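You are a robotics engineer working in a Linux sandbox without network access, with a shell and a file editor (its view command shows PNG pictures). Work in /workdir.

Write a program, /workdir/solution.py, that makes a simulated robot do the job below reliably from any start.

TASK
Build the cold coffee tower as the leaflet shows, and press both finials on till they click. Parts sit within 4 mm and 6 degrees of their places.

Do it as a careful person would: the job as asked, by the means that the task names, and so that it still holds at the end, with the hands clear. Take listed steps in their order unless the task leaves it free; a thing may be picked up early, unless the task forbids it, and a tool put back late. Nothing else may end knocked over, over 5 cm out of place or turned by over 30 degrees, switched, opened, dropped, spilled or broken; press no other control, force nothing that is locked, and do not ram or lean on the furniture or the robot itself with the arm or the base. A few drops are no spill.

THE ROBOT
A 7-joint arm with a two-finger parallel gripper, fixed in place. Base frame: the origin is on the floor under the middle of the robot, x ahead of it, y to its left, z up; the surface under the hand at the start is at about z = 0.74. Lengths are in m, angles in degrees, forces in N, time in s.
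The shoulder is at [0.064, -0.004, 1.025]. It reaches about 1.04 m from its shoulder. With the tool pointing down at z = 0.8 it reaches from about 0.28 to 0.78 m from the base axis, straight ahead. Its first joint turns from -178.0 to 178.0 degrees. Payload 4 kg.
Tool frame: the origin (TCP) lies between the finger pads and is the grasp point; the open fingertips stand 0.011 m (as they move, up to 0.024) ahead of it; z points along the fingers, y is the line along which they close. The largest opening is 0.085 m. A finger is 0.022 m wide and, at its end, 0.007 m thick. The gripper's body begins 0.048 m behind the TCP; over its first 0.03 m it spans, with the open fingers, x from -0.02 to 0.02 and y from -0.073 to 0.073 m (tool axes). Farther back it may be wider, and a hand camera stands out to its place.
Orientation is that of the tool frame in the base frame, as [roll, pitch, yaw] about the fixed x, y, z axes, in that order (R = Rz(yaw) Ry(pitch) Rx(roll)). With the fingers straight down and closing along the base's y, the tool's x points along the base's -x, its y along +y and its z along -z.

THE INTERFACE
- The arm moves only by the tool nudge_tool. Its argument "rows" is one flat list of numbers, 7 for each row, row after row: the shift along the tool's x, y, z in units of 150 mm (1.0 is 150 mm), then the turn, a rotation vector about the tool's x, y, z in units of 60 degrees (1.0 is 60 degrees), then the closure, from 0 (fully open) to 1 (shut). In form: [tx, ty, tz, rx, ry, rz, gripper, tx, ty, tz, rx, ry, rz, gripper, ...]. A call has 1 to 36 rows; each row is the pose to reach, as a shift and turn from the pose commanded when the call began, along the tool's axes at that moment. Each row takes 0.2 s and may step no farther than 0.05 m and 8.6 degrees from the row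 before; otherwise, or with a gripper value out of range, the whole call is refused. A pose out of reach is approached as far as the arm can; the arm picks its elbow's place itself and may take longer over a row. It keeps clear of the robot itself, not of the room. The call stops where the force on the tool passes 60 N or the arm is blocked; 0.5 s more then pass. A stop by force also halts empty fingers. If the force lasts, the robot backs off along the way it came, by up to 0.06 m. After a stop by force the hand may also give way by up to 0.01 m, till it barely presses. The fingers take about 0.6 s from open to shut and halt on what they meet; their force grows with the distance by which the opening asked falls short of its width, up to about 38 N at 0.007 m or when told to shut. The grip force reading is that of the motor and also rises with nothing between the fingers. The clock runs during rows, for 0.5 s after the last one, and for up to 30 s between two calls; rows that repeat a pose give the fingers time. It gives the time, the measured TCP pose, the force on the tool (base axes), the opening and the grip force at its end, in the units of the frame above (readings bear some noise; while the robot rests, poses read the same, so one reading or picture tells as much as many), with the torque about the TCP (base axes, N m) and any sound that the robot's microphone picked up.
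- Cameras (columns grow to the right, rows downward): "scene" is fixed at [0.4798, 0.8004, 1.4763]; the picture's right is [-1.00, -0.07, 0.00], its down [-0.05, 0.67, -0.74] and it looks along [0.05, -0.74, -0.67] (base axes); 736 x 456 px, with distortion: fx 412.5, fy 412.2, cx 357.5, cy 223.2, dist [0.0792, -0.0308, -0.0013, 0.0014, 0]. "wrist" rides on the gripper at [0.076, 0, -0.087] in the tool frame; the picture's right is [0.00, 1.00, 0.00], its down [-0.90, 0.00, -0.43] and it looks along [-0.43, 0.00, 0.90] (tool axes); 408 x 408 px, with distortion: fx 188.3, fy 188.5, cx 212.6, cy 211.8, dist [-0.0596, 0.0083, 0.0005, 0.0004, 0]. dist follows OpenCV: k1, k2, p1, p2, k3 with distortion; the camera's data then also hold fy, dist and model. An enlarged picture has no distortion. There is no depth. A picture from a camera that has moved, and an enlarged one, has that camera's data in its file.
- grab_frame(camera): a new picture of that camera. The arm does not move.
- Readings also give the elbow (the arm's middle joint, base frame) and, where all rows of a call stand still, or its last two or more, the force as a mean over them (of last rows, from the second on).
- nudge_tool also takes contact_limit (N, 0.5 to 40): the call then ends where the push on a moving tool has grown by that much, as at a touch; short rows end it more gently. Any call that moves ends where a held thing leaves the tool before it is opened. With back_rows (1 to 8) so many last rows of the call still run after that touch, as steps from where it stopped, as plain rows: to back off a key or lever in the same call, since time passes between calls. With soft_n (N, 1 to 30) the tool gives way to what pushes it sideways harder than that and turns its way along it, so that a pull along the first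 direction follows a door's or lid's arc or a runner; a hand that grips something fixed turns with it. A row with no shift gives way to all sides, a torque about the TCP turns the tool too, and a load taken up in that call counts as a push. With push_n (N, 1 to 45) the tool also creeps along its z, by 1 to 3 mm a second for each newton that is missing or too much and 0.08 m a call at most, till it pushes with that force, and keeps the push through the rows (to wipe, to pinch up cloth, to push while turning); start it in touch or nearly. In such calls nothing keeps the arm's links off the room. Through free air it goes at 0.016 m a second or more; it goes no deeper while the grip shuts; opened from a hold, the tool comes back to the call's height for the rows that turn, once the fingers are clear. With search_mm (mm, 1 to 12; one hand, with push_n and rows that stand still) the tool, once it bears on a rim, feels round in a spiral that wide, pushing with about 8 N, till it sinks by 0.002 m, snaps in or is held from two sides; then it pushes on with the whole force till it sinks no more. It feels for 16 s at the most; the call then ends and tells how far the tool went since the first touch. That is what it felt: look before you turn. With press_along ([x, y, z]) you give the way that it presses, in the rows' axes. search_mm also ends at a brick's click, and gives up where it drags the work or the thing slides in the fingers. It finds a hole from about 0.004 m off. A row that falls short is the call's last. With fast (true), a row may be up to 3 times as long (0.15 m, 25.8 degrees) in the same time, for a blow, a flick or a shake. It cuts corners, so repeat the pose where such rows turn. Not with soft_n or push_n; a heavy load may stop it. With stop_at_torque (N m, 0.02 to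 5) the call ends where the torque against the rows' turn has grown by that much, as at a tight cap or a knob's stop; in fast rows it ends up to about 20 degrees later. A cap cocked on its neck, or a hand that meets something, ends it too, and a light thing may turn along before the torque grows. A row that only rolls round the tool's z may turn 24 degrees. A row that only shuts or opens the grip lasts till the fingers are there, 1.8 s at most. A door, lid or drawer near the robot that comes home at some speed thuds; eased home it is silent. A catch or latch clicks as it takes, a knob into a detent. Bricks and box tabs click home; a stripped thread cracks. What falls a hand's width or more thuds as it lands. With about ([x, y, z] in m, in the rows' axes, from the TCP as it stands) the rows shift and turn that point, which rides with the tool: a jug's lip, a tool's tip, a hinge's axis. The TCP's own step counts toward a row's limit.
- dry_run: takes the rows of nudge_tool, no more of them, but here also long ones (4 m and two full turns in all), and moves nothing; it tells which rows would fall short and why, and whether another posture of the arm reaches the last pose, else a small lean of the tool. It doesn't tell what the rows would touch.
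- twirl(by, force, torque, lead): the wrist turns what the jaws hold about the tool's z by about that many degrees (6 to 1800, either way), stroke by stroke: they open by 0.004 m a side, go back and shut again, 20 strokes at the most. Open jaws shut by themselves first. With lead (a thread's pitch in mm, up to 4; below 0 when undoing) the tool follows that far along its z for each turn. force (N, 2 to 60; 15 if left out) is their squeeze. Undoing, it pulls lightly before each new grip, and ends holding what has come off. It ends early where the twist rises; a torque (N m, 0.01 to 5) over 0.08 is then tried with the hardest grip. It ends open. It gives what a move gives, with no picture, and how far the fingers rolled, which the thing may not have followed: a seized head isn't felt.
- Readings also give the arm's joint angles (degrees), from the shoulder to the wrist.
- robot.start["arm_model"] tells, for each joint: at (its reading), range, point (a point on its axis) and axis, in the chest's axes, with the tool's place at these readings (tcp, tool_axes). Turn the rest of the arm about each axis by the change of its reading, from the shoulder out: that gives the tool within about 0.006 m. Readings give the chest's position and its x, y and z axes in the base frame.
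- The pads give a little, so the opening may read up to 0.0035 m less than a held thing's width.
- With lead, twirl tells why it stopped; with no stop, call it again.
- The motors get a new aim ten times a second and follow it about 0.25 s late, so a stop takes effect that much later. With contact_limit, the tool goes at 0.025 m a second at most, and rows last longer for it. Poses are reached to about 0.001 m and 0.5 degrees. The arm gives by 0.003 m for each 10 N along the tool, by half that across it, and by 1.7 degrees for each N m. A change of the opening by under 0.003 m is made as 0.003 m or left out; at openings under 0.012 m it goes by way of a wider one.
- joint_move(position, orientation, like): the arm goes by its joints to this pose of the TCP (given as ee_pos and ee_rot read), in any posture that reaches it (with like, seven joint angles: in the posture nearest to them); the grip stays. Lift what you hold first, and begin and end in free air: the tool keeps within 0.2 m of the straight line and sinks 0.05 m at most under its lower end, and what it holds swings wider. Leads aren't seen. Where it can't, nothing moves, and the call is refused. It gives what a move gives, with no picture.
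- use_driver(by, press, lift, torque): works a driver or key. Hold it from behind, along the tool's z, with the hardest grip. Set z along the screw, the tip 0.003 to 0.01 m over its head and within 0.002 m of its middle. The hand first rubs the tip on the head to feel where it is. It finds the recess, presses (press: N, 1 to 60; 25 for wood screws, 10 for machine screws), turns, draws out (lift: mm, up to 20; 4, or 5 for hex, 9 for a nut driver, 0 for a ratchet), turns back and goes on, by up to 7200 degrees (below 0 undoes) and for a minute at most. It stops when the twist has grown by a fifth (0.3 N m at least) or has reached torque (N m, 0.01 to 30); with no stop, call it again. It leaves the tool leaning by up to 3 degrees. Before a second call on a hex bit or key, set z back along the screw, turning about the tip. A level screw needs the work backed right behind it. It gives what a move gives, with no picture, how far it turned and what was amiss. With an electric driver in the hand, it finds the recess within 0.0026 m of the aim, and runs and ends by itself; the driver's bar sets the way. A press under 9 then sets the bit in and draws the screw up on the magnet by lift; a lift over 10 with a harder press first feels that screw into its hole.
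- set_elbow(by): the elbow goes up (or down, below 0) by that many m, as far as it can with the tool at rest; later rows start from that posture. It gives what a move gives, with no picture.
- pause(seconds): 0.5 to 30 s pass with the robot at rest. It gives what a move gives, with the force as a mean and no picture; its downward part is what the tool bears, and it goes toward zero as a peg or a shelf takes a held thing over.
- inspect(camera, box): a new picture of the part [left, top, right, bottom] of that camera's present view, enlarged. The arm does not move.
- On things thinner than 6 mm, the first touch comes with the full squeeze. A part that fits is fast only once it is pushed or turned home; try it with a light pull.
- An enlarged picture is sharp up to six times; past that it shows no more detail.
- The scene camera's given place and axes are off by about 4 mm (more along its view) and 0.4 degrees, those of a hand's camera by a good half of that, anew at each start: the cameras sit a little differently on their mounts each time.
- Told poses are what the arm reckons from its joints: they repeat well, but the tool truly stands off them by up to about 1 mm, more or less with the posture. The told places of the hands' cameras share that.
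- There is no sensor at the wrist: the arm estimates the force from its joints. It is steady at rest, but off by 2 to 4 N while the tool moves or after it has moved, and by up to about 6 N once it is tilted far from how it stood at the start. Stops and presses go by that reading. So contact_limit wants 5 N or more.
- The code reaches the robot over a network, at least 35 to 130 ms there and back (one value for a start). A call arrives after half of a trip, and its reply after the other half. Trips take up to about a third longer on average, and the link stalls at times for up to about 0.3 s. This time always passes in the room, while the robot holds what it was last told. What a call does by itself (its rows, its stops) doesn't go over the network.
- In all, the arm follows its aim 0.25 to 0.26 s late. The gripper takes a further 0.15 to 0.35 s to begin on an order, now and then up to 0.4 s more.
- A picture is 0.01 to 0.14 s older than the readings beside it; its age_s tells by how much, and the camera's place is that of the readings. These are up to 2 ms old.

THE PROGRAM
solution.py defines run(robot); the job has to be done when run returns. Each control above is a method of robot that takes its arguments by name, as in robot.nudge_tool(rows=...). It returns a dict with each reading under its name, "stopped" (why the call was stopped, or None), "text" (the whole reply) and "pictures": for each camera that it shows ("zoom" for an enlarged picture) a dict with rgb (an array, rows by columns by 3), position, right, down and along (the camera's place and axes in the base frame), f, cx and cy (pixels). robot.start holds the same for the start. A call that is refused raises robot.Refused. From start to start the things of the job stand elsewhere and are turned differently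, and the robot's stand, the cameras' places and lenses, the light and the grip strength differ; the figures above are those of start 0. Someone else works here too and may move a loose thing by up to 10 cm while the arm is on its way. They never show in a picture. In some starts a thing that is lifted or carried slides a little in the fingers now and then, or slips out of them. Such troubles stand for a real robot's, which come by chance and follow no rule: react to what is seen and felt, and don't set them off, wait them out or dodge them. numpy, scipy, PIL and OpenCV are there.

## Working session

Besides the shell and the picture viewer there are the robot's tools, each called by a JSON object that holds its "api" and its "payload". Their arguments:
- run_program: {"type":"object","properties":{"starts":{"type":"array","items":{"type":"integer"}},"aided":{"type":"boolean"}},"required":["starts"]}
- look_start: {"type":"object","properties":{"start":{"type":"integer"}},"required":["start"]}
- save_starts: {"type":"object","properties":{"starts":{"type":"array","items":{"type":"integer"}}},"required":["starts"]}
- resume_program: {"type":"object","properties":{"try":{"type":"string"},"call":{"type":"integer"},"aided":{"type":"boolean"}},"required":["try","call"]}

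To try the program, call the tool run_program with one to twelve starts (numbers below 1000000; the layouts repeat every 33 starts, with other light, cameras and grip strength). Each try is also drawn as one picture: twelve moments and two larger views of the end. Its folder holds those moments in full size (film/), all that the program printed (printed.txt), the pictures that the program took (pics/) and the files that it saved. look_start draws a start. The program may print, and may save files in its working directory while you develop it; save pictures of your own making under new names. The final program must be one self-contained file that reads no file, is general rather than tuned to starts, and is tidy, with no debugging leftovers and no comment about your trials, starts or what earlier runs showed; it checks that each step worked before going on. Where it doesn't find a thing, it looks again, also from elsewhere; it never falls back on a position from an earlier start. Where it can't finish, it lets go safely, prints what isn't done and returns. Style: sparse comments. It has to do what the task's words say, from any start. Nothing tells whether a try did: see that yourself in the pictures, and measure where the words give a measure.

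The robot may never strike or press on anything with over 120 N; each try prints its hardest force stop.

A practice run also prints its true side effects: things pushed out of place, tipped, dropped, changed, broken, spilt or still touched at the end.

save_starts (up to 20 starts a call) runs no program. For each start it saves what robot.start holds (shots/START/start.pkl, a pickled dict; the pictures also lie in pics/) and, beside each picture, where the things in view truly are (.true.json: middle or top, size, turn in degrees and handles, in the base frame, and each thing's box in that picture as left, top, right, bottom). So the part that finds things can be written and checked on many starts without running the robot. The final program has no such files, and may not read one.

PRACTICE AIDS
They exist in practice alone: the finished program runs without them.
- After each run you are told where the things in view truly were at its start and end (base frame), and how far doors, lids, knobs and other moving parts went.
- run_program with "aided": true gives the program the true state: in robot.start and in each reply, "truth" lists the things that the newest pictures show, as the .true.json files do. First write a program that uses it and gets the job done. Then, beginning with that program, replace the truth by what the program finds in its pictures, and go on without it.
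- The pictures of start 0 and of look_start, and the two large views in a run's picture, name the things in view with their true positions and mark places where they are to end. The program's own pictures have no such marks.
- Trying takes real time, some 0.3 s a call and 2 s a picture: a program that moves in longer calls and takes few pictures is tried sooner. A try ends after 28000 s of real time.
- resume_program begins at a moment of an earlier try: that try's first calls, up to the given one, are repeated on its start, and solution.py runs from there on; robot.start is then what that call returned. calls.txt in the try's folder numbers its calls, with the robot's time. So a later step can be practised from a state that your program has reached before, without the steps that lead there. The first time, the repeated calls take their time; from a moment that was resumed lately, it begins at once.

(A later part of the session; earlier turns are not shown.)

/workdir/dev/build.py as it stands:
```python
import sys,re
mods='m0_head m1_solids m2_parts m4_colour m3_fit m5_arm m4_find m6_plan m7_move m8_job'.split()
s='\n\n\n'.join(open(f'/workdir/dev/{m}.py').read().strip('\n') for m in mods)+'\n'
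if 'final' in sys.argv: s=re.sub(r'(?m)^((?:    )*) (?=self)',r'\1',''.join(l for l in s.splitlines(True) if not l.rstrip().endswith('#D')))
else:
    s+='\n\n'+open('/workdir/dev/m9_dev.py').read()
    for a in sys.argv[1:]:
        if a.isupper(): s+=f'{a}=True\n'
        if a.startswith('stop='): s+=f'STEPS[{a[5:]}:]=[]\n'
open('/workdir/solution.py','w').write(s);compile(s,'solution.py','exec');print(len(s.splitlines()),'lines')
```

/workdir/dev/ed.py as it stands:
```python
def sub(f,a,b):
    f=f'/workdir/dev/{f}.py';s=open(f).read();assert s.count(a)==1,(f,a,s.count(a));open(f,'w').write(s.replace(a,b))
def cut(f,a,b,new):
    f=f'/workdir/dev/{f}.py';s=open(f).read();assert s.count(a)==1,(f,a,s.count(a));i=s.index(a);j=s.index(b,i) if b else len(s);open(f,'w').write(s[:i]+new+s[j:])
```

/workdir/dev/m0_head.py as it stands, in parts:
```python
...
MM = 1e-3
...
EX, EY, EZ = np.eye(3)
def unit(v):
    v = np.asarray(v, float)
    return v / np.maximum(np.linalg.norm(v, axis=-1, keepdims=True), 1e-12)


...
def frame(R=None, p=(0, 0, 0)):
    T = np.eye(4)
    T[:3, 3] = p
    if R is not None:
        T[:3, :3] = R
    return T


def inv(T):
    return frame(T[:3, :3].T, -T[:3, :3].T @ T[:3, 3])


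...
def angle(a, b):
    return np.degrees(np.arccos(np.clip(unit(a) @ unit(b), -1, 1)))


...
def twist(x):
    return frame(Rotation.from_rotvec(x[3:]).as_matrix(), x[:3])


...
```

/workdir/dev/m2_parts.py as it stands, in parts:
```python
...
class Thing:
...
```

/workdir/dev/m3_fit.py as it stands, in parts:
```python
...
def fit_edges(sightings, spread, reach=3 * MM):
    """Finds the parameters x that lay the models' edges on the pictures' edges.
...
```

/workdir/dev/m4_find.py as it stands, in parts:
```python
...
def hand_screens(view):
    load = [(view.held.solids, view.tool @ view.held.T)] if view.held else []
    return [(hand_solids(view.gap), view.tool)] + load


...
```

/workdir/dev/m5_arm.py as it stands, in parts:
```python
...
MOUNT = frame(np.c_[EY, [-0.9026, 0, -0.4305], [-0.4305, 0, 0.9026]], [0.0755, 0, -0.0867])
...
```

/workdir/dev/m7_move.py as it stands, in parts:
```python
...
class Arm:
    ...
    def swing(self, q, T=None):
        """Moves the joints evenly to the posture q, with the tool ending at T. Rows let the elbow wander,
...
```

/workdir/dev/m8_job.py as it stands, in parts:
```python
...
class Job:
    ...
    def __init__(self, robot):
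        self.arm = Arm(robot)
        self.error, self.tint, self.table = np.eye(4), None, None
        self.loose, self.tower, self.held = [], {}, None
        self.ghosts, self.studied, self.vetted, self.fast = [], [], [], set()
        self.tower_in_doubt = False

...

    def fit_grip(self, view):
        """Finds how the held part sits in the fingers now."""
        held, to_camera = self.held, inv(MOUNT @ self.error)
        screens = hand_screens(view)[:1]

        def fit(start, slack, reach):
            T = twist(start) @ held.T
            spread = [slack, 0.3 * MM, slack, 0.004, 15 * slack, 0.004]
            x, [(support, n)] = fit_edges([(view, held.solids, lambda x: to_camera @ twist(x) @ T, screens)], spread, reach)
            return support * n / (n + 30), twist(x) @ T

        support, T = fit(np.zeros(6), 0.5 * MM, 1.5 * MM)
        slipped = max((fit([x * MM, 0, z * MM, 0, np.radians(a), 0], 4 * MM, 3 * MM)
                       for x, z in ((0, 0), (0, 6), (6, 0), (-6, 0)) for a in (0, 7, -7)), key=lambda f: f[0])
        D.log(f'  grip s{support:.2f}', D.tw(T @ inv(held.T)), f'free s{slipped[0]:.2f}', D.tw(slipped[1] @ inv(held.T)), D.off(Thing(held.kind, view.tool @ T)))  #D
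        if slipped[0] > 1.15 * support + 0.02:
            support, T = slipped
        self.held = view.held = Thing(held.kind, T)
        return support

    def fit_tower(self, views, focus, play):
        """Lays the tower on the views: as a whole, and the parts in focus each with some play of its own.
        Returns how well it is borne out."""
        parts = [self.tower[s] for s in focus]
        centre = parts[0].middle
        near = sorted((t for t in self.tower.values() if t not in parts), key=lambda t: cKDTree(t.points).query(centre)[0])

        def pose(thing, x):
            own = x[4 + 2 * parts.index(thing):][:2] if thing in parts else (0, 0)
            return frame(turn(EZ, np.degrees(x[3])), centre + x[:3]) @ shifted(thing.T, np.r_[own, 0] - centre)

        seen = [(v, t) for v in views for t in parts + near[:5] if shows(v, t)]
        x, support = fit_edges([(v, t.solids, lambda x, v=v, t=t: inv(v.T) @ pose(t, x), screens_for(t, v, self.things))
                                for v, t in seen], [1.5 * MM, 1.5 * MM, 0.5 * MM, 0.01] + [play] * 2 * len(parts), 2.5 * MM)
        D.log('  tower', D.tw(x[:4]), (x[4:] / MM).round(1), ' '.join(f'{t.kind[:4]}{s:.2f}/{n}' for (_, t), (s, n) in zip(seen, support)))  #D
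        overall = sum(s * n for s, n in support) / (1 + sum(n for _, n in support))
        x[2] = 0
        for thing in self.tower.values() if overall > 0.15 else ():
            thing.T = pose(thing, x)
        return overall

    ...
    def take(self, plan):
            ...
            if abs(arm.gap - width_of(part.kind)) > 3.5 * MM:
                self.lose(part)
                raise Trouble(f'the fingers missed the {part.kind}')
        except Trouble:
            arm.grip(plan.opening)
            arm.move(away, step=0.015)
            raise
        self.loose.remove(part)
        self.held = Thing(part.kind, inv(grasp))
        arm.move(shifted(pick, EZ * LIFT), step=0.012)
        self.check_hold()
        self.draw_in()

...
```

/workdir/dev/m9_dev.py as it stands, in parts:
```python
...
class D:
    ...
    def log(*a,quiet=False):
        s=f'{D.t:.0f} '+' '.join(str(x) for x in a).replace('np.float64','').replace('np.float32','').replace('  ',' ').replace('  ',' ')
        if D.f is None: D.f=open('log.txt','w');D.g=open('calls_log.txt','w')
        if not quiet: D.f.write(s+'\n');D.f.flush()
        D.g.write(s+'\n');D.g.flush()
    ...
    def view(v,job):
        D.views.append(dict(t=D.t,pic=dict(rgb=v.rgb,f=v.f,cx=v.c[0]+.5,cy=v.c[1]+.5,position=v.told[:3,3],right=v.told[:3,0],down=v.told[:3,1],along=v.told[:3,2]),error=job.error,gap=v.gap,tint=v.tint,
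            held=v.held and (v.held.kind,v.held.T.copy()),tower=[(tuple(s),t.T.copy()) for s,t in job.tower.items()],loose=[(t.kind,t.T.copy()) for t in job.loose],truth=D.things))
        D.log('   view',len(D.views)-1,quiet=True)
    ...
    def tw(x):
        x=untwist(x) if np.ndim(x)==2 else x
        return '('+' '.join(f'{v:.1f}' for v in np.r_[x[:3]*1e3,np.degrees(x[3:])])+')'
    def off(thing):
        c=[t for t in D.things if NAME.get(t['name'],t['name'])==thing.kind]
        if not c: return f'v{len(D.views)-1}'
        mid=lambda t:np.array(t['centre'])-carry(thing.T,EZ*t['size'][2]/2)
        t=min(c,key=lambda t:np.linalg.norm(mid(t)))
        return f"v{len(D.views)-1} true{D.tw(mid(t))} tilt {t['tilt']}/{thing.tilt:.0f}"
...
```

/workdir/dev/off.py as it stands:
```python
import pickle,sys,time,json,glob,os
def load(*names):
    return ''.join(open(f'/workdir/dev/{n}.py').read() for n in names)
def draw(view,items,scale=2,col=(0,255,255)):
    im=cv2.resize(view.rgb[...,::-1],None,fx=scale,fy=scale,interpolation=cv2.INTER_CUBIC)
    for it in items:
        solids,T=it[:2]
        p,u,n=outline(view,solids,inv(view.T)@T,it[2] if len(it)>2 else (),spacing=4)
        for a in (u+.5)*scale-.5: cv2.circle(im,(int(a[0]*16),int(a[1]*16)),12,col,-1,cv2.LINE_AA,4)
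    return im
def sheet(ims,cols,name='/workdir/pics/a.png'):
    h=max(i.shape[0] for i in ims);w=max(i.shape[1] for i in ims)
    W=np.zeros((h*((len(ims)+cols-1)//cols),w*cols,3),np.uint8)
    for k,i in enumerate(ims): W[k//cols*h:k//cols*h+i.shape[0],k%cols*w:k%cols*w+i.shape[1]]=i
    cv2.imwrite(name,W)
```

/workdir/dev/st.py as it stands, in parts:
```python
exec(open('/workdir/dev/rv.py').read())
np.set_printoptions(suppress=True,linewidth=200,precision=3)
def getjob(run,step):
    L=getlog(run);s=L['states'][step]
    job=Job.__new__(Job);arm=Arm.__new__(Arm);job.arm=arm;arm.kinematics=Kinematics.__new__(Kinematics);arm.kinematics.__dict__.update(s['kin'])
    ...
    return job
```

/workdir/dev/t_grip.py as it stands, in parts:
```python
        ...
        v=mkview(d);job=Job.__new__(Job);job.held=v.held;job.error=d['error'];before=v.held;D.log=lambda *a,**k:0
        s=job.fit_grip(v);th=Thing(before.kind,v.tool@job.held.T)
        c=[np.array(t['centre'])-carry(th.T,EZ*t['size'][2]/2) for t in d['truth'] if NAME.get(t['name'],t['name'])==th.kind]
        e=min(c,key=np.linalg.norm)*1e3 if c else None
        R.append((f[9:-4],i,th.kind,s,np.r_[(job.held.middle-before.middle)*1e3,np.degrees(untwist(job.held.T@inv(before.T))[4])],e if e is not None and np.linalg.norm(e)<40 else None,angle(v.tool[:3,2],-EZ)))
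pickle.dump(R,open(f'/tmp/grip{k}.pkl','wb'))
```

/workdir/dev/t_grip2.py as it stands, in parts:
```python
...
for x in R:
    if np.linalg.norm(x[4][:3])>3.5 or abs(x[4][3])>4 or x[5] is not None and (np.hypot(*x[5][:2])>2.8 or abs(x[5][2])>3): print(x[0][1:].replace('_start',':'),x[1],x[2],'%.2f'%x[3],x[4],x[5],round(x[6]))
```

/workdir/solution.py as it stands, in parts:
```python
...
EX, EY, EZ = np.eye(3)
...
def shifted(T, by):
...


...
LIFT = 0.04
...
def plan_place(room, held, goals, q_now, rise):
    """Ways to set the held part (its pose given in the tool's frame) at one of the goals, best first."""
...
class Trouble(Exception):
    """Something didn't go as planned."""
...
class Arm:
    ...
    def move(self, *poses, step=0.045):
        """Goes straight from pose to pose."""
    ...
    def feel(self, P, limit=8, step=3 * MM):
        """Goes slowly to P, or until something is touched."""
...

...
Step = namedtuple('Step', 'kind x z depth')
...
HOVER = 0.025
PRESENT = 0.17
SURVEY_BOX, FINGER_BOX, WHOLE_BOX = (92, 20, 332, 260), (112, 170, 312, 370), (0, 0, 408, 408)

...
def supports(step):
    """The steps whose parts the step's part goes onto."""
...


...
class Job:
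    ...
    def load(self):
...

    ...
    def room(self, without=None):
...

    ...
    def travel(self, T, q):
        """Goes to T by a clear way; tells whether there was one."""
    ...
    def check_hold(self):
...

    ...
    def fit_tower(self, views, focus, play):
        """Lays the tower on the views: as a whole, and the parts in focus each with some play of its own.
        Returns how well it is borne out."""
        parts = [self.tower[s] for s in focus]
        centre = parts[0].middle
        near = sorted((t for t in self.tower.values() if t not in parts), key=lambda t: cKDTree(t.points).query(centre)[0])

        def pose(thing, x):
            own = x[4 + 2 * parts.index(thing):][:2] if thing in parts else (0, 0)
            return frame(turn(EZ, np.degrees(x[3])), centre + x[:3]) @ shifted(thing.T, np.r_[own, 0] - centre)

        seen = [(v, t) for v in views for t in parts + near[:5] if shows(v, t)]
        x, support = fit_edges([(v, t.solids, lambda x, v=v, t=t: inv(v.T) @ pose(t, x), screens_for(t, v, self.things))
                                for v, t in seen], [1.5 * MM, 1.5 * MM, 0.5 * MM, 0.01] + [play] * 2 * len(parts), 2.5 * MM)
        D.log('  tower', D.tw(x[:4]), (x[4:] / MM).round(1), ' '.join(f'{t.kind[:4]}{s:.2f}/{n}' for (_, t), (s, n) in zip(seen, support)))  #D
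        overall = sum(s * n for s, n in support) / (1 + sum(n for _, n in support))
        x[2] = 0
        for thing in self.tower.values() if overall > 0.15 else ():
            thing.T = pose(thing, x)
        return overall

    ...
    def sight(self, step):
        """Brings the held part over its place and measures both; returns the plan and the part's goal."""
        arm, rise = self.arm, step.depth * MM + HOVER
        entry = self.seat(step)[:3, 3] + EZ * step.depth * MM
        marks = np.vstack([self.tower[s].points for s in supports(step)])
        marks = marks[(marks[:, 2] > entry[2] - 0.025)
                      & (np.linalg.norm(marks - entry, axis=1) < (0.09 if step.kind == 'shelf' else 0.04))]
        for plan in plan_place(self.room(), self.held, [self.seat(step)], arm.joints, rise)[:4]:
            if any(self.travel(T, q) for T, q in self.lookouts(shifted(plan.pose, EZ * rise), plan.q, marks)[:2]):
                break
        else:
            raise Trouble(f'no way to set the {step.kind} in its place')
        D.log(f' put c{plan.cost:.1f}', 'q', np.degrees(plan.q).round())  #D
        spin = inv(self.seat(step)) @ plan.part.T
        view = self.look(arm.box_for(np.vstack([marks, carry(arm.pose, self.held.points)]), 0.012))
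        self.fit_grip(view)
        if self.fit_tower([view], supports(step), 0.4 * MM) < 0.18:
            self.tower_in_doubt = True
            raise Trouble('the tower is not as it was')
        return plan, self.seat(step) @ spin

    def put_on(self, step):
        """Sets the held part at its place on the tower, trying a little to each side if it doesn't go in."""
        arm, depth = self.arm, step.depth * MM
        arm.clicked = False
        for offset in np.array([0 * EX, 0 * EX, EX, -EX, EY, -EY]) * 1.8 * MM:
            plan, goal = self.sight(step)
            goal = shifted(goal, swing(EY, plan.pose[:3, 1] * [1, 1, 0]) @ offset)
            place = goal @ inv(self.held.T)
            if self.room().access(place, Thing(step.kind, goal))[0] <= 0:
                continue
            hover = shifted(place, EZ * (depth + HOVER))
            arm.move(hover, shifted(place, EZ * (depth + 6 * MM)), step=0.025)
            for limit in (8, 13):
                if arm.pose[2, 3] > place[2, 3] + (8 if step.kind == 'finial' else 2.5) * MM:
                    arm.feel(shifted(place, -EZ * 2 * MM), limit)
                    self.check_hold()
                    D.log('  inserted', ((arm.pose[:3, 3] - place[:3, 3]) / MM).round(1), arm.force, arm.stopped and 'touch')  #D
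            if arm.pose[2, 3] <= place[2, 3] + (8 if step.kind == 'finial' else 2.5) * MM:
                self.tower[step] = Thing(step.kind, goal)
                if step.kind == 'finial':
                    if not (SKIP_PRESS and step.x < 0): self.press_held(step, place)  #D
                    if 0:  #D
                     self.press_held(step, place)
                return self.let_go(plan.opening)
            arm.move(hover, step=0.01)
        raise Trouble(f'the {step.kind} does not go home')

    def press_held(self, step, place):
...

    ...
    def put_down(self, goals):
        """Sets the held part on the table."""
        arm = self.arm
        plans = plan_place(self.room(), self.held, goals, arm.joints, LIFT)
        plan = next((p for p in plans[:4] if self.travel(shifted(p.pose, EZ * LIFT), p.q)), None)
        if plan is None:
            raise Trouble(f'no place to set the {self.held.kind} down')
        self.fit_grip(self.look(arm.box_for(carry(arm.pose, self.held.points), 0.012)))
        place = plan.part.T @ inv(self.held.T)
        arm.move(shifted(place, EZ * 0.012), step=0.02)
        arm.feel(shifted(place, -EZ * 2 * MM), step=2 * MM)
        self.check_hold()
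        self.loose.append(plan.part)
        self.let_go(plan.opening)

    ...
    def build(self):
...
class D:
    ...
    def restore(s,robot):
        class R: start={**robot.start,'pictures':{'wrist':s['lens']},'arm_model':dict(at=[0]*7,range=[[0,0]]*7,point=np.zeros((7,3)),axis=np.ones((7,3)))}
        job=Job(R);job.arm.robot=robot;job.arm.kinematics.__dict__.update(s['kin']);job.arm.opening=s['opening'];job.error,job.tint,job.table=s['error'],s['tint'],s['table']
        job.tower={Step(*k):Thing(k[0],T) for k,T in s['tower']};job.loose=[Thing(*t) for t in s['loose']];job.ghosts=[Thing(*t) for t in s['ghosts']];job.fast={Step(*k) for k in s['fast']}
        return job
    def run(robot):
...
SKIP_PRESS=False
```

```bash
cd /workdir; export OMP_NUM_THREADS=1 OPENBLAS_NUM_THREADS=1; cat > /tmp/e2.py <<'E'
from ed import *
cut('m8_job','    def fit_grip(','    def fit_tower(','''    def fit_grip(self, view):
        """Finds how the held part sits in the fingers now: most likely as it was taken, or else slid and
        swung the way its weight pulls it now or pulled it then."""
        held, to_camera = self.held, inv(MOUNT @ self.error)
        screens = hand_screens(view)[:1]

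        def fit(down, slide, roll, slack, handicap):
            axes = frame(swing(EZ, down * [1, 0, 1]), EZ * 0.01)

            def pose(x):
                return axes @ twist(x + [0, 0, slide * MM, 0, np.radians(roll), 0]) @ inv(axes) @ held.T

            spread = [slack[0] * MM, 0.3 * MM, slack[1] * MM, 0.004, 0.015 * slack[1], 0.004]
            x, [(support, n)] = fit_edges([(view, held.solids, lambda x: to_camera @ pose(x), screens)], spread,
                                          min(3, 1 + slack[1]) * MM)
            return support * n / (n + 30) / handicap, pose(x), (slide, roll, handicap)

        now = -view.tool[2, :3]
        downs = [now] if angle(now, self.pull) < 20 else [now, self.pull, unit(now + self.pull)]
        fits = [fit(now, 0, 0, (0.5, 0.5), 1)]
        fits += [fit(down, slide, roll, (0.6, 3), 1.2 + slide / 200 + abs(roll) / 100) for down in downs
                 for slide in (0, 5, 10, 16, 22, 28) for roll in ((0, 8, -8, 18, -18) if slide < 12 else (0,))]
        fits += [fit(now, 0, roll, (3, 3), 1.45) for roll in (0, 8, -8)]
        support, T, how = max(fits, key=lambda f: f[0])
        D.log(f'  grip s{fits[0][0]:.2f} best s{support:.2f}', how, D.tw(T @ inv(held.T)), D.off(Thing(held.kind, view.tool @ T)))  #D
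        D.how = how, fits[0][0]  #D
        self.held = view.held = Thing(held.kind, T)
        return support

''')
sub('m8_job',"        self.held = Thing(part.kind, inv(grasp))\n","        self.held, self.pull = Thing(part.kind, inv(grasp)), -pick[2, :3]\n")
sub('m8_job',"self.loose, self.tower, self.held = [], {}, None","self.loose, self.tower, self.held, self.pull = [], {}, None, EZ")
sub('t_grip',"        s=job.fit_grip(v)","""        ax=before.T[:3,2];job.pull=-ax
        tl=[t for dd in [d] for t in ()]
        if before.kind=='finial' or angle(v.tool[:3,2],-EZ)>40: job.pull=np.cross(EY,ax)*np.sign(np.cross(EY,ax)[2])
        s=job.fit_grip(v)""")
sub('t_grip',"angle(v.tool[:3,2],-EZ)))\npickle","angle(v.tool[:3,2],-EZ),D.how))\npickle")
sub('t_grip2',"round(x[6]))","round(x[6]),np.round(x[7][0],2),'%.2f'%x[7][1])")
sub('t_grip2',"    if np.linalg","    if x[7][0][2]>1 or np.linalg")
E
cd dev; PYTHONPATH=. python3 /tmp/e2.py; cd ..; time (python3 dev/t_grip.py 0 & python3 dev/t_grip.py 1; wait); python3 dev/t_grip2.py
```

```text
basket 24 s 0.25 min 0.19 move [-0.9 -0.   0.5 -0.6] sd [0.5 0.1 1.3 1.6] xy [0.8 1.5 2.3] z [-2.4  0.1  2.6]
beaker 25 s 0.25 min 0.15 move [-0.6  0.   1.  -0.5] sd [0.6 0.1 0.8 1. ] xy [0.9 1.4 2.1] z [-0.   0.9  1.7]
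carafe 24 s 0.32 min 0.24 move [-0.2 -0.   0.2  0.4] sd [0.7 0.1 0.4 0.2] xy [1.4 1.9 2. ] z [-1.   0.1  0.8]
disc 24 s 0.32 min 0.23 move [-0.9 -0.   1.   0.1] sd [0.5 0.1 0.4 0.6] xy [0.8 1.3 1.9] z [-0.6  0.5  1.6]
finial 53 s 0.27 min 0.20 move [-0.2 -0.   0.1 -0.2] sd [0.6 0.1 0.6 4. ]
flask 31 s 0.26 min 0.18 move [-0.6 -0.   1.1 -0.3] sd [0.7 0.1 0.6 0.3]
funnel 24 s 0.32 min 0.25 move [-0.2  0.   0.1 -0.5] sd [0.5 0.1 0.7 0.4] xy [0.8 1.6 2.3] z [-1.6 -0.3  0.6]
lid 19 s 0.32 min 0.21 move [-0.6 -0.   0.8 -0.2] sd [0.6 0.1 0.8 0.4]
long post 50 s 0.37 min 0.23 move [-0.2  0.   0.2 -0.3] sd [0.5 0.1 0.6 0.2] xy [0.9 1.4 1.9] z [-1.2  0.4  1.2]
medium post 48 s 0.31 min 0.19 move [-0.3 -0.   0.3 -0.4] sd [0.4 0.1 0.4 0.2] xy [0.8 1.3 1.8] z [-0.5  0.5  1.3]
shelf 72 s 0.46 min 0.35 move [-0.5  0.   1.1 -0.2] sd [0.5 0.  1.4 0.2] xy [0.7 1.2 2.1] z [-0.2  0.9  1.6]
short post 56 s 0.31 min 0.20 move [-0.3 -0.   0.6 -0.5] sd [0.7 0.1 3.9 0.3] xy [0.9 2.6 4.2] z [-1.6  0.2  1.8]
valve 21 s 0.42 min 0.29 move [-0.6 -0.   1.1  0.4] sd [0.6 0.  0.6 0.4] xy [0.5 1.1 1.2] z [-0.4  0.8  1.7]
15:0 67 shelf 0.43 [-0.7  0.1  7.3 -0.3] [ 0.3 -0.   1.3] 0 [0.  0.  1.2] 0.15
16:12 54 short post 0.30 [-0.2 -0.   3.6  0.3] [-1.2 -3.9 -1.2] 78 [5.  0.  1.2] 0.29
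16:12 55 short post 0.36 [ 0.   0.  -0.1  0.1] [-0.9 -2.9 -0.8] 78 [0 0 1] 0.36
16:12 56 short post 0.35 [-0. -0.  0.  0.] [-1.5 -4.  -1.1] 78 [0 0 1] 0.35
16:12 65 short post 0.23 [-3.  -0.1  3.8 -1. ] [-0.4  3.  -1. ] 78 [16.   0.   1.3] 0.20
16:12 66 short post 0.31 [ 0.1 -0.  -0.2 -0. ] [ 0.3  2.8 -0.8] 76 [0 0 1] 0.31
16:12 67 short post 0.31 [ 0.  -0.  -0.1  0. ] [-0.3  3.  -1.2] 76 [0 0 1] 0.31
16:12 83 basket 0.19 [-1.4  0.1  3.5 -0. ] [ 0.2 -0.1  2.6] 0 [0.  0.  1.2] 0.18
16:12 99 shelf 0.35 [ 0.5  0.   7.3 -0.7] [ 0.5 -0.2  0.9] 0 [0.  0.  1.2] 0.07
16:12 107 finial 0.26 [-1.7 -0.1  2.2 -3.5] None 55 [5.  0.  1.2] 0.24
16:12 117 valve 0.29 [-0.6 -0.1  1.8  1.7] [ 1.  -0.3  0.8] 0 [0.  0.  1.2] 0.28
16:12 127 lid 0.21 [ 0.1 -0.2  4.  -1.8] None 24 [0.  0.  1.2] 0.19
16:17 59 long post 0.33 [-0.2 -0.   3.1 -0.1] [0.  0.3 0.4] 0 [5.  0.  1.2] 0.31
16:8 51 shelf 0.46 [-1.  -0.   7.4  0.1] [-0.4  0.1  1.3] 0 [0.  0.  1.2] 0.16
18:40 72 basket 0.24 [-0.4 -0.1  3.1  0.2] [-0.6  0.4  2.5] 12 [0.  0.  1.2] 0.23
18:40 84 long post 0.34 [-1.3  0.   2.3 -0.9] [-0.4  0.9 -0.5] 0 [0.  0.  1.2] 0.32
18:40 96 finial 0.24 [ 0.3  0.  -1.8 18.4] None 55 [0.  8.  1.3] 0.14
18:40 100 finial 0.20 [-0.1 -0.  -0.5  2.6] None 46 [0.  0.  1.2] 0.19
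18:40 101 finial 0.21 [ 0.9 -0.1 -1.6 22.5] None 46 [ 0.  18.   1.4] 0.17
15:1 67 basket 0.29 [-1.4 -0.1  0.7 -3.5] [-0.7  0.4  1.2] 78 [0.  0.  1.2] 0.29
16:27 54 beaker 0.20 [-0.6  0.2  2.2  4.1] [-0.3 -0.2  0.4] 55 [0.  0.  1.2] 0.16
18:37 43 shelf 0.37 [-0.9  0.   5.9 -0.5] [0.5 0.7 0.8] 0 [0.  0.  1.2] 0.21
18:39 60 disc 0.29 [-1.  -0.   0.7  2.6] [1.4 1.1 0.5] 0 [0.  0.  1.2] 0.29
18:49 35 short post 0.25 [ 0.2 -0.1 25.  -0.5] [-0.9 -1.  -1.1] 0 [22.   0.   1.3] 0.07
18:49 36 short post 0.30 [-3.3  0.3 16.9 -0.8] [-0.9 -0.8 -1.4] 7 [16.   0.   1.3] 0.11
18:52 62 basket 0.26 [-1.5 -0.  -4.1 -8. ] [ 2.  -1.1 -2.4] 35 [ 0.  -8.   1.3] 0.23
real	1m36.964s
user	3m3.143s
sys	0m0.454s
```

```bash
cd /workdir; export OMP_NUM_THREADS=1 OPENBLAS_NUM_THREADS=1; S=1 C=3 python3 dev/rv.py 016_start12 54p 54 55 65p 65 66; grep -nE "short post|inserted|grip|tower" runs/016_start12/log.txt | sed -n 14,50p | cut -c1-170
```

```text
42:190  tower (0.3 -0.1 -0.1 0.1) [ 0.1 0. -0.2 -0.2] medi0.30/43 medi0.25/70 base0.60/29 cara0.26/21
43:196  inserted [-0.2 0.2 -0.8] [ 0.7 -1.4 1.3] None
44:200  tower (-0.2 -0.2 -0.1 0.1) [-0.8 0.3] shel0.37/230 cara0.32/55 medi0.24/33 medi0.27/28 base0.50/159
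52:230  grip s0.37 (-0.1 0.1 0.7 -0.1 -0.2 -0.1) free s0.37 (-0.4 0.1 0.9 -0.1 0.0 -0.1) v37 true(0.4 0.1 -1.2) tilt 1/0
53:230  tower (0.1 0.2 0.1 -0.1) [ 0.1 -0.2] shel0.18/138 cara0.39/81 medi0.00/0 medi0.00/0 base0.37/50
54:235  inserted [0.3 0.1 1.5] [ 0.9 -1. 6.5] None
55:240  tower (0.1 -0.7 1.4 0.1) [-0.4 0.3] funn0.44/321 shel0.18/176 cara0.00/0 medi0.28/28 base0.54/130
56:240 STEP 6 short post real 465 cpu 37
57:240  seek ['short post'] [0.76 0.171 0.751] 0.06288261171537356
58:249  found short post [0.761 0.171 0.75 ] 90 0.34 3.8 0.19 7368
59:249  take short post c1.0 lean 12 [ 2. -2. 41.] q [ -3. 36. -2. 117. -12. 36. 146.]
60:257  relocate short post s0.27 [ 0.3 0.5 -0. ] 0.0deg v41 true(0.8 -0.5 0.0) tilt 0/0
61:259  relocate short post s0.36 [-0. 0.2 -0. ] 0.0deg v42 true(0.8 -0.7 0.0) tilt 0/0
65:268  seek ['short post'] [0.469 0.084 0.76 ] 0.16
66:273  found short post [0.415 0.07 0.75 ] 88 0.36 3.31 0.41 1066
67:273  seek ['short post'] [0.415 0.07 0.752] 0.06288261171537356
68:281  found short post [0.415 0.071 0.751] 90 0.33 3.52 0.28 7482
69:281  take short post c7.0 lean 102 [-5. 20. 5.] q [ 3. 63. -3. 56. -19. 56. 30.]
70:292  relocate short post s0.31 [-0.3 -0.2 -0. ] 0.8deg v47 true(0.3 -0.0 -0.0) tilt 90/90
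71:294  relocate short post s0.29 [ 0.8 0.5 -0.4] 0.7deg v48 true(-0.5 -0.5 0.4) tilt 90/90
72:309  grip s0.36 (-1.1 -0.1 0.5 0.0 -0.5 -0.1) free s0.39 (-2.1 -0.0 2.0 0.0 1.2 -0.1) v49 true(0.4 0.2 0.6) tilt 90/90
73:318  seek ['short post'] [0.4 0.34 0.751] 0.06288261171537356
74:326  found short post [0.397 0.341 0.75 ] 90 0.38 3.6 0.27 7468
75:326  take short post c4.6 lean -78 [ 0. 17. 46.] q [ 35. 41. -6. 109. -14. 23. 64.]
76:335  relocate short post s0.29 [ 0.2 0.2 -0. ] 0.7deg v52 true(0.0 -0.7 -0.1) tilt 90/90
77:337  relocate short post s0.42 [-0.2 0.3 -0.2] 0.6deg v53 true(0.2 -1.0 0.0) tilt 90/90
80:357  grip s0.29 (1.1 0.0 1.5 0.0 1.1 -0.0) free s0.36 (-0.2 -0.0 3.5 0.0 0.2 -0.1) v54 true(-0.1 -1.8 -0.1) tilt 2/1
81:357  tower (0.7 1.6 -0.8 -0.1) [ 0.5 -0.3] medi0.27/29 shel0.38/144 cara0.20/19 funn0.23/100 medi0.51/8
82:360  inserted [ 0.5 -0.2 19.8] [ 0.9 -1.7 2.6] touch
83:362  inserted [ 0.2 0.2 19.6] [ 1.4 -2.1 1.7] touch
85:365  grip s0.36 (0.0 0.0 -0.1 -0.0 0.1 -0.0) free s0.34 (0.8 0.1 -1.7 -0.0 2.0 0.0) v55 true(-0.9 -2.9 -0.8) tilt 2/1
86:365  tower (-0.5 -0.3 -0.7 0.0) [-0. 0.] medi0.28/30 shel0.38/147 cara0.11/21 funn0.24/102 medi0.00/0
87:368  inserted [ 0.9 -0.4 19.9] [ 0.8 -1. 2.8] touch
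88:370  inserted [ 0.5 -0.2 19.9] [ 1.4 -2.1 2.3] touch
90:372  grip s0.35 (-0.0 -0.0 0.0 0.0 0.0 0.0) free s0.33 (0.8 0.0 -1.6 -0.0 1.9 0.0) v56 true(-1.5 -4.0 -1.1) tilt 2/1
91:372  tower (0.2 0.3 -0.7 -0.0) [-0.1 0. ] medi0.28/30 shel0.38/144 cara0.17/17 funn0.24/103 medi0.00/0
92:377  inserted [ 0.9 -0.1 1.5] [ 1.8 -0.7 7.3] None
```

View /workdir/pics/a.png

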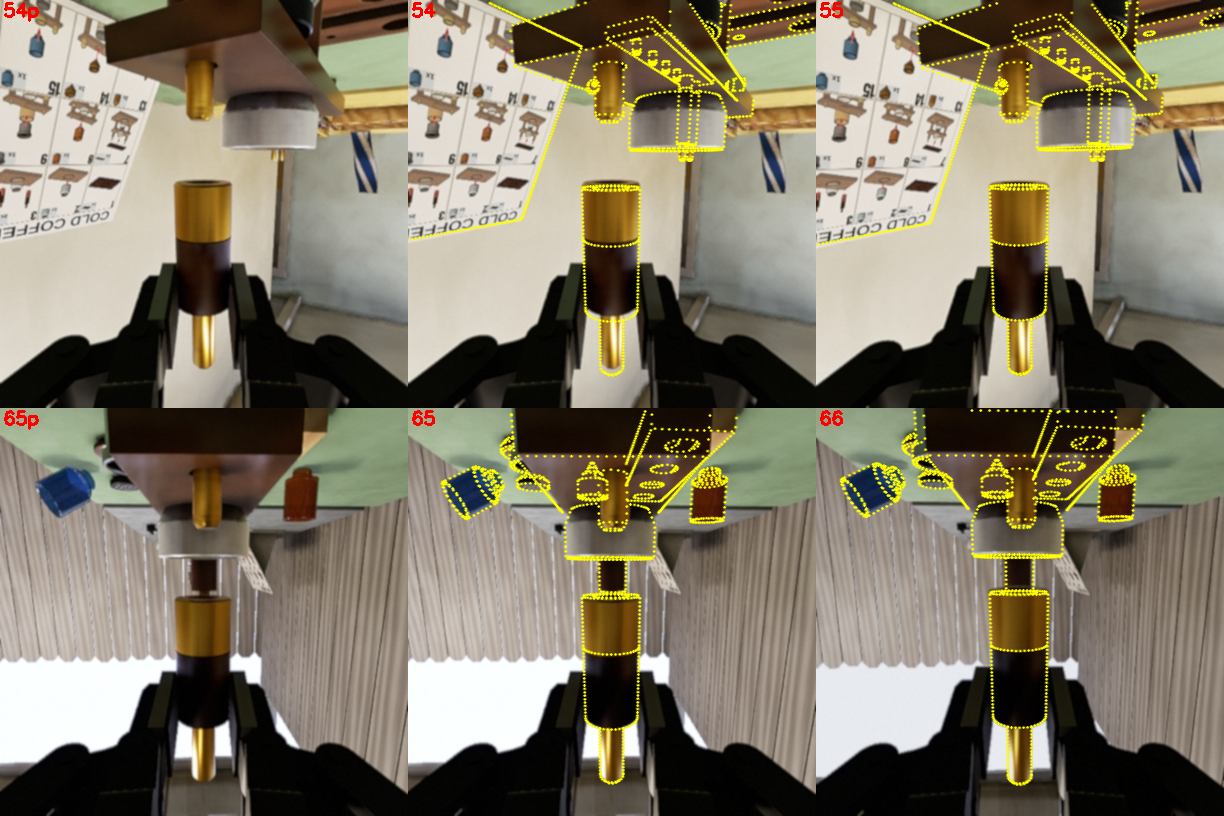

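```bash
cd /workdir; export OMP_NUM_THREADS=1 OPENBLAS_NUM_THREADS=1; cat > /tmp/e3.py <<'E'
from ed import *
sub('m8_job',"""            return support * n / (n + 30) / handicap, pose(x), (slide, roll, handicap)
""","""            shift = (Thing(held.kind, pose(x)).middle - held.middle) / MM
            unseen = abs(shift @ ray) - np.linalg.norm(np.cross(shift, ray))
            return support * n / (n + 30) / (handicap + (handicap > 1) * np.clip(0.05 * unseen, 0, 0.25)), pose(x), (slide, roll, handicap)
""")
sub('m8_job',"""        screens = hand_screens(view)[:1]

        def fit(""","""        screens, ray = hand_screens(view)[:1], unit(held.middle - MOUNT[:3, 3])

        def fit(""")
E
cd dev; PYTHONPATH=. python3 /tmp/e3.py; cd ..; time (python3 dev/t_grip.py 0 & python3 dev/t_grip.py 1; wait); python3 dev/t_grip2.py | tail -n +14; grep -B12 -A14 "tower is not as it was" runs/018_start44/log.txt | cut -c1-190;  grep -B6 -A10 "basket is not where" runs/018_start49/log.txt | cut -c1-190
```

```text
15:0 67 shelf 0.38 [-0.7  0.1  7.3 -0.3] [ 0.3 -0.   1.3] 0 [0.  0.  1.2] 0.15
16:12 55 short post 0.36 [ 0.   0.  -0.1  0.1] [-0.9 -2.9 -0.8] 78 [0 0 1] 0.36
16:12 56 short post 0.35 [-0. -0.  0.  0.] [-1.5 -4.  -1.1] 78 [0 0 1] 0.35
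16:12 66 short post 0.31 [ 0.1 -0.  -0.2 -0. ] [ 0.3  2.8 -0.8] 76 [0 0 1] 0.31
16:12 67 short post 0.31 [ 0.  -0.  -0.1  0. ] [-0.3  3.  -1.2] 76 [0 0 1] 0.31
16:12 99 shelf 0.34 [ 0.5  0.   7.3 -0.7] [ 0.5 -0.2  0.9] 0 [0.  0.  1.2] 0.07
16:12 127 lid 0.20 [ 0.1 -0.2  4.  -1.8] None 24 [0.  0.  1.2] 0.19
16:17 59 long post 0.32 [-0.2 -0.   3.1 -0.1] [0.  0.3 0.4] 0 [5.  0.  1.2] 0.31
16:8 51 shelf 0.41 [-1.  -0.   7.4  0.1] [-0.4  0.1  1.3] 0 [0.  0.  1.2] 0.16
18:40 96 finial 0.24 [ 0.3  0.  -1.8 18.4] None 55 [0.  8.  1.3] 0.14
18:40 100 finial 0.20 [-0.1 -0.  -0.5  2.6] None 46 [0.  0.  1.2] 0.19
18:40 101 finial 0.19 [ 0.9 -0.1 -1.6 22.5] None 46 [ 0.  18.   1.4] 0.17
15:1 67 basket 0.29 [-1.4 -0.1  0.7 -3.5] [-0.7  0.4  1.2] 78 [0.  0.  1.2] 0.29
16:27 54 beaker 0.19 [-0.6  0.2  2.2  4.1] [-0.3 -0.2  0.4] 55 [0.  0.  1.2] 0.16
18:37 43 shelf 0.34 [-0.9  0.   5.9 -0.5] [0.5 0.7 0.8] 0 [0.  0.  1.2] 0.21
18:49 35 short post 0.23 [ 0.2 -0.1 25.  -0.5] [-0.9 -1.  -1.1] 0 [22.   0.   1.3] 0.07
18:49 36 short post 0.26 [-3.5  0.3 17.1 -0.7] [-0.8 -0.8 -1.1] 7 [22.   0.   1.3] 0.11
18:52 62 basket 0.26 [-1.5 -0.  -4.1 -8. ] [ 2.  -1.1 -2.4] 35 [ 0.  -8.   1.3] 0.23
408  put c1.0 q [-23. 28. -1. 79. -22. 83. -64.]
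408  grip s0.25 (-0.4 -0.0 1.1 -0.3 -0.9 0.1) free s0.28 (-1.0 0.1 2.0 -0.2 -1.4 0.1) v59 true(0.1 -0.5 0.9) tilt 1/1
408  tower (-0.7 -0.4 -0.4 -0.0) [-0.7 0.4] bask0.23/252 beak0.37/126 shel0.07/31 shor0.00/0 funn0.00/0
411  inserted [ 0.5 -0.6 -1.1] [-2.5 2.5 2.3] None
416  tower (0.3 0.4 -1.6 -0.1) [ 0.6 -1.2] disc0.49/195 bask0.21/169 beak0.22/172 shel0.09/61 shor0.00/0
416 STEP 12 long post real 762 cpu 76
416  take long post c0.7 lean -0 [ 0. 0. 106.] q [ 24. 57. 0. 49. -0. 74. -96.]
422  relocate long post s0.26 [-0.4 -0.1 -0. ] 0.0deg v61 true(-0.7 -0.7 0.0) tilt 0/0
424  relocate long post s0.32 [ 0. -0. 0.] 0.0deg v62 true(-0.7 -0.7 -0.0) tilt 0/0
436  put c0.2 q [-16. 24. -0. 78. -0. 78. -59.]
436  grip s0.28 (-0.1 -0.1 0.1 -0.3 -0.1 -0.0) free s0.29 (-0.3 -0.1 0.3 -0.3 -0.0 0.0) v63 true(-0.0 -0.4 0.4) tilt 0/0
436  tower (-0.0 0.2 0.4 0.0) [-0.1 -0.2] shor0.19/37 shel0.14/96 medi0.00/0 shel0.11/8 funn0.00/0 beak0.19/106
436 TROUBLE the tower is not as it was
440  grip s0.36 (-0.2 -0.0 0.2 0.0 0.1 -0.0) free s0.37 (-0.6 -0.0 0.7 0.0 0.3 0.0) v64 true(-0.4 -1.1 0.5) tilt 0/0
458  tower (-0.7 0.3 -0.1 -0.2) [0. 0.] base0.47/211 cara0.27/99 medi0.14/33 medi0.17/33 funn0.30/62 shel0.26/100 base0.43/214 cara0.21/79 medi0.18/34 medi0.23/28 funn0.28/45 shel0.22/97
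458  presence medium post s0.19 g0.5 n461 v66 true(-0.4 -0.8 0.0) tilt 0/0
458  presence medium post s0.19 g0.6 n461 v66 true(-0.4 -0.3 0.0) tilt 0/0
458  take long post c0.7 lean 0 [ 0. 0. 106.] q [-37. 38. -0. 92. -0. 50. -83.]
463  relocate long post s0.32 [ 0.2 -1.2 -0. ] 0.0deg v67 true(-0.1 0.2 -0.5) tilt 0/0
465  relocate long post s0.38 [-0.2 0.1 -0. ] 0.0deg v68 true(0.1 0.2 -0.5) tilt 0/0
476  put c0.2 q [ -16. 24. -0. 78. -0. 78. -104.]
476  grip s0.31 (0.0 0.0 0.6 0.0 -0.3 0.0) free s0.31 (-0.4 0.0 1.0 0.0 -0.1 0.0) v69 true(-0.7 -1.0 0.7) tilt 0/0
476  tower (0.7 -0.6 0.0 0.1) [ 0.1 -0.2] shor0.21/38 shel0.22/96 medi0.00/0 shel0.16/13 funn0.00/0 beak0.21/113
481  inserted [-0.4 -0.2 -0.6] [-2.9 0.3 3.3] None
485  tower (-0.2 0.2 -0.6 0.0) [-0.2 -0.8] long0.29/262 disc0.33/100 bask0.23/103 beak0.17/182 shor0.00/0 shel0.30/233
485 STEP 13 long post real 867 cpu 84
485  take long post c0.7 lean 0 [ 0. 0. 106.] q [ 28. 61. 0. 41. -0. 78. -136.]
333  tower (0.0 0.3 0.2 0.1) [ 0.5 -0.7] beak0.27/557 shel0.32/345 funn0.13/67 shor0.29/13 shor0.15/15 shel0.25/135
333 STEP 10 basket real 655 cpu 63
333  take basket c2.9 lean -0 [ 0. -0. 68.] q [-21. 33. -0. 113. 0. 34. -72.]
339  relocate basket s0.35 [0.5 1.6 0. ] 0.0deg v50 true(-1.0 -2.2 -0.5) tilt 0/0
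341  relocate basket s0.05 [ 0.3 -1.5 -0. ] 0.0deg v51 true(-93.3 18.3 -0.5) tilt 0/0
341  presence basket s0.02 g-3.1 n19968 v51 true(-93.3 18.3 -0.5) tilt 0/0
344 TROUBLE the basket is not where it was
344  seek ['basket'] [ 0.439 -0.146 0.76 ] 0.16
349  found basket [ 0.348 -0.129 0.767] 1 0.37 2.96 0.44 3181
349  take basket c3.0 lean -0 [ 0. 0. 68.] q [-25. 26. -0. 129. 0. 25. -94.]
354  relocate basket s0.39 [0.1 2.2 0. ] 0.0deg v54 true(-2.2 -0.7 -0.5) tilt 0/0
356  relocate basket s0.22 [-0.8 -2.1 0. ] 0.0deg v55 true(-1.4 1.4 -0.5) tilt 0/0
368  put c0.8 q [ -3. 21. -0. 86. -0. 72. -125.]
368  grip s0.24 (-0.3 -0.1 -0.0 0.1 -0.7 0.0) free s0.29 (-1.9 -0.1 3.3 0.1 -0.2 -0.0) v56 true(0.4 0.5 -1.5) tilt 0/1
368  tower (0.1 -0.7 0.3 -0.1) [-0.1 0.4] beak0.25/284 shel0.45/173 funn0.02/18 shor0.19/35 shor0.00/0 shel0.44/32
375  inserted [-0. -0.9 1.4] [-0.1 0.8 -0.2] touch
380  tower (-0.1 0.4 0.4 0.0) [ 0.6 -1. ] bask0.29/353 beak0.26/155 shel0.50/217 shor0.27/47 shor0.35/20 funn0.46/8
real	1m24.792s
user	2m43.109s
sys	0m0.515s
```

```bash
cd /workdir; export OMP_NUM_THREADS=1 OPENBLAS_NUM_THREADS=1; cat > /tmp/e4.py <<'E'
from ed import *
sub('m8_job',"if overall > 0.15 else ():","if overall > STANDING else ():")
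sub('m8_job',"supports(step), 0.4 * MM) < 0.18:","supports(step), 0.4 * MM) < STANDING:")
sub('m8_job',"PRESENT = 0.17\n","PRESENT, STANDING = 0.17, 0.14\n")
sub('m8_job',"np.array([0 * EX, 0 * EX, EX, -EX, EY, -EY]) * 1.8 * MM:","np.array([0 * EX, 0 * EX, EX, -EX, EY, -EY, 2 * EX, -2 * EX]) * 1.8 * MM:")
sub('m8_job',"""            hover = shifted(place, EZ * (depth + HOVER))
            arm.move(hover, shifted(place, EZ * (depth + 6 * MM)), step=0.025)
            for limit in (8, 13):
                if arm.pose[2, 3] > place[2, 3] + (8 if step.kind == 'finial' else 2.5) * MM:
""","""            hover, home = shifted(place, EZ * (depth + HOVER)), place[2, 3] + (8 if step.kind == 'finial' else 2.5) * MM
            arm.move(hover, step=0.025)
            for limit in (8, 13):
                if arm.pose[2, 3] > home:
""")
sub('m8_job',"""            if arm.pose[2, 3] <= place[2, 3] + (8 if step.kind == 'finial' else 2.5) * MM:
""","""            if arm.pose[2, 3] <= home:
""")
sub('m8_job',"""                    if not (SKIP_PRESS and step.x < 0): self.press_held(step, place)  #D
                    if 0:  #D
                     self.press_held(step, place)
""","""                    self.press_held(step, place)
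""")
sub('m8_job',"""        plans = plan_place(self.room(), self.held, goals, arm.joints, LIFT)
        plan = next((p for p in plans[:4] if self.travel(shifted(p.pose, EZ * LIFT), p.q)), None)
        if plan is None:
            raise Trouble(f'no place to set the {self.held.kind} down')
""","""        for drop in np.array([0, 3, 7, 15]) * MM:
            plans = plan_place(self.room(), self.held, [shifted(g, EZ * drop) for g in goals], arm.joints, LIFT)
            if plan := next((p for p in plans[:4] if self.travel(shifted(p.pose, EZ * LIFT), p.q)), None):
                break
        else:
            raise Trouble(f'no place to set the {self.held.kind} down')
""")
sub('m8_job',"""        arm.move(shifted(place, EZ * 0.012), step=0.02)
        arm.feel(shifted(place, -EZ * 2 * MM), step=2 * MM)
        self.check_hold()
        self.loose.append(plan.part)
""","""        arm.move(shifted(place, EZ * HOVER), step=0.02)
        arm.feel(shifted(place, -EZ * (drop + 2 * MM)))
        self.check_hold()
        self.loose.append(Thing(plan.part.kind, shifted(plan.part.T, -EZ * drop)))
""")
sub('m8_job',"""        D.how = how, fits[0][0]  #D
        self.held = view.held = Thing(held.kind, T)
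        return support
""","""        D.how = how, fits[0][0]  #D
        self.held = view.held = Thing(held.kind, T)
""")
sub('t_grip',"s=job.fit_grip(v)","job.fit_grip(v);s=D.how[1]")
sub('m9_dev',"job.fast={Step(*k) for k in s['fast']}\n        return job","job.fast={Step(*k) for k in s['fast']}\n        job.vetted=list(job.loose);return job")
E
cd dev; PYTHONPATH=. python3 /tmp/e4.py; cd ..; cat > dev/res.py <<'E'
# python3 dev/res.py RUN STEP [build args]: builds solution.py that goes on from the logged state; prints the call to resume from
import sys,pickle,zlib,base64,subprocess
run,step=sys.argv[1],int(sys.argv[2])
s=pickle.load(open(f'/workdir/runs/{run}/log.pkl','rb'))['states'][step]
subprocess.run(['python3','/workdir/dev/build.py']+sys.argv[3:])
open('/workdir/solution.py','a').write(f'STATE={base64.b64encode(zlib.compress(pickle.dumps(s)))!r}\n')
print('call',[l.split()[0] for l in open(f'/workdir/runs/{run}/calls.txt') if float(l.split()[1])<=s['t']+.01][-1],s['t'])
E
python3 dev/res.py 018_start49 16
```

```text
2022 lines
call 363 609.0
```

{"api": "resume_program", "payload": {"try": "018_start49", "call": 364, "aided": true}}

```text
start 49: the program ran to its end; ended at 783 s after 101 calls; force stops 0; side effects: none; picture: runs/019_start49/film.png
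truly, at the start (base frame, m): tower base middle [0.51, -0.02, 0.76], turned -173.0 degrees; medium post middle [0.555, 0.305, 0.812], turned -90.0 degrees; medium post middle [0.555, 0.255, 0.812], turned -90.0 degrees; tower shelf middle [0.39, 0.128, 0.746], turned 9.0 degrees; short post middle [0.597, 0.26, 0.78], turned -109.0 degrees; short post middle [0.614, 0.138, 0.78], turned -122.0 degrees; tower shelf middle [0.383, 0.273, 0.746], turned 30.0 degrees; long post middle [0.555, 0.405, 0.824], turned -90.0 degrees; long post middle [0.555, 0.355, 0.824], turned -90.0 degrees; tower shelf middle [0.565, 0.518, 0.746], turned -164.0 degrees; small carafe middle [0.327, -0.094, 0.776], turned -168.0 degrees; china funnel middle [0.28, 0.026, 0.766], turned 8.0 degrees; amber beaker middle [0.314, -0.336, 0.778], turned -76.0 degrees; grounds basket middle [0.438, -0.147, 0.768], turned 3.0 degrees; spreader disc middle [0.67, -0.335, 0.748], turned 113.0 degrees; drip valve middle [0.425, -0.395, 0.764], turned 2.0 degrees
truly, at the end (base frame, m): tower base middle [0.51, -0.02, 0.76], turned -173.0 degrees; medium post middle [0.441, -0.029, 0.822], turned -172.0 degrees; medium post middle [0.58, -0.011, 0.822], turned -145.0 degrees; tower shelf middle [0.511, -0.019, 0.92], turned 7.0 degrees; short post middle [0.58, -0.011, 0.904], turned -136.0 degrees; short post middle [0.441, -0.028, 0.904], turned -117.0 degrees; tower shelf middle [0.511, -0.02, 0.858], turned 7.0 degrees; long post middle [0.581, -0.011, 0.998], turned -119.0 degrees; long post middle [0.441, -0.029, 0.998], turned -137.0 degrees; tower shelf middle [0.511, -0.02, 1.047], turned -173.0 degrees; small carafe middle [0.509, -0.02, 0.798], turned -132.0 degrees; china funnel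 middle [0.511, -0.019, 0.864], turned -34.0 degrees; amber beaker middle [0.512, -0.02, 0.949], turned -70.0 degrees; grounds basket middle [0.512, -0.021, 0.971], turned -12.0 degrees; spreader disc middle [0.512, -0.021, 1.001], turned 117.0 degrees; drip valve middle [0.51, -0.02, 1.05], turned 54.0 degrees
flask: the held thing left the tool; the commanded pose is now the measured one
```

```bash
cd /workdir; cut -c1-200 runs/019_start49/log.txt | grep -vE "presence|relocate|tower"
```

```text
609 STEP 16 finial real 705 cpu 1
609  seek ['finial'] [0.292 0.203 0.751] 0.04188991520156012
617  found finial [0.291 0.203 0.75 ] 87 0.37 3.96 0.09 6643
617  take finial c5.8 lean 78 [-5. 20. 21.] q [ 58. 37. 4. 122. 19. 34. 91.]
630  draw in [0.11 0. 0. ] 0.06
641  put c1.0 q [-37. 48. -5. 74. -62. 103. 127.]
641  grip s0.13 best s0.22 (0, 0, 1.2) (-4.0 -0.0 2.3 -0.0 -1.1 -0.0) v4
646  inserted [0.3 0.3 1.2] [ 1.9 -1.4 4.7] None
649  text: heard: snap
649  pressed [ 0.1 1. -1.9] [ 2.4 -1.8 16.1] True
654 STEP 17 valve real 777 cpu 5
654  take valve c1.7 lean 0 [-0. 0. 55.] q [-47. 46. 0. 86. -0. 48. 137.]
672  put c0.4 q [ -3. 19. -0. 76. -0. 84. 145.]
672  grip s0.50 best s0.50 (0, 0, 1) (-0.1 0.1 -0.3 0.1 0.3 -0.0) v8 true(0.2 -0.6 0.4) tilt 1/0
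679  inserted [-0.1 -0.3 -1. ] [0.5 0.2 0.8] None
683 STEP 18 flask real 817 cpu 8
683  seek ['flask'] [ 0.672 -0.273 0.773] 0.07725454951624611
689  found flask [ 0.67 -0.273 0.774] 59 0.24 3.85 0.18 16132
689  take flask c2.2 lean 55 [ 6. 4. 74.] q [-16. 64. 2. 48. 12. 67. 20.]
711  text: stopped: the held thing left the tool; the commanded pose is now the measured one
711 TROUBLE the held thing left the tool; the commanded pose is now the measured one
712  seek ['flask'] [ 0.647 -0.254 0.76 ] 0.16
717  found flask [ 0.697 -0.261 0.78 ] 0 0.3 3.86 0.24 3652
717  take flask c0.7 lean 0 [ 0. 0. 67.] q [-22. 66. 0. 39. -0. 75. 74.]
734  put c0.2 q [-3. 19. 0. 69. 0. 93. 40.]
734  grip s0.26 best s0.26 (0, 0, 1) (0.2 -0.0 0.2 -0.1 -0.2 -0.0) v18
740  inserted [ 0.7 -0. -1.2] [ 0.6 -0.6 -1.1] None
744 STEP 19 lid real 901 cpu 16
744  take lid c2.2 lean -0 [ 0. 0. 40.] q [-36. 38. -0. 109. 0. 33. 38.]
765  put c0.5 q [ -3. 20. 0. 59. -0. 101. 100.]
765  grip s0.36 best s0.36 (0, 0, 1) (0.8 -0.0 0.3 0.1 -0.0 -0.0) v22
770  inserted [-0.2 -0.1 -0.8] [-0.2 0. 1.2] None
774 STEP 0 base real 948 cpu 19
777 POSTURE [ 32. 1. 1. 77. 25. 95. 108.] [ 25. 1. -6. 77. 26. 95. 108.]
782 END 20 2 real 961 cpu 23
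```

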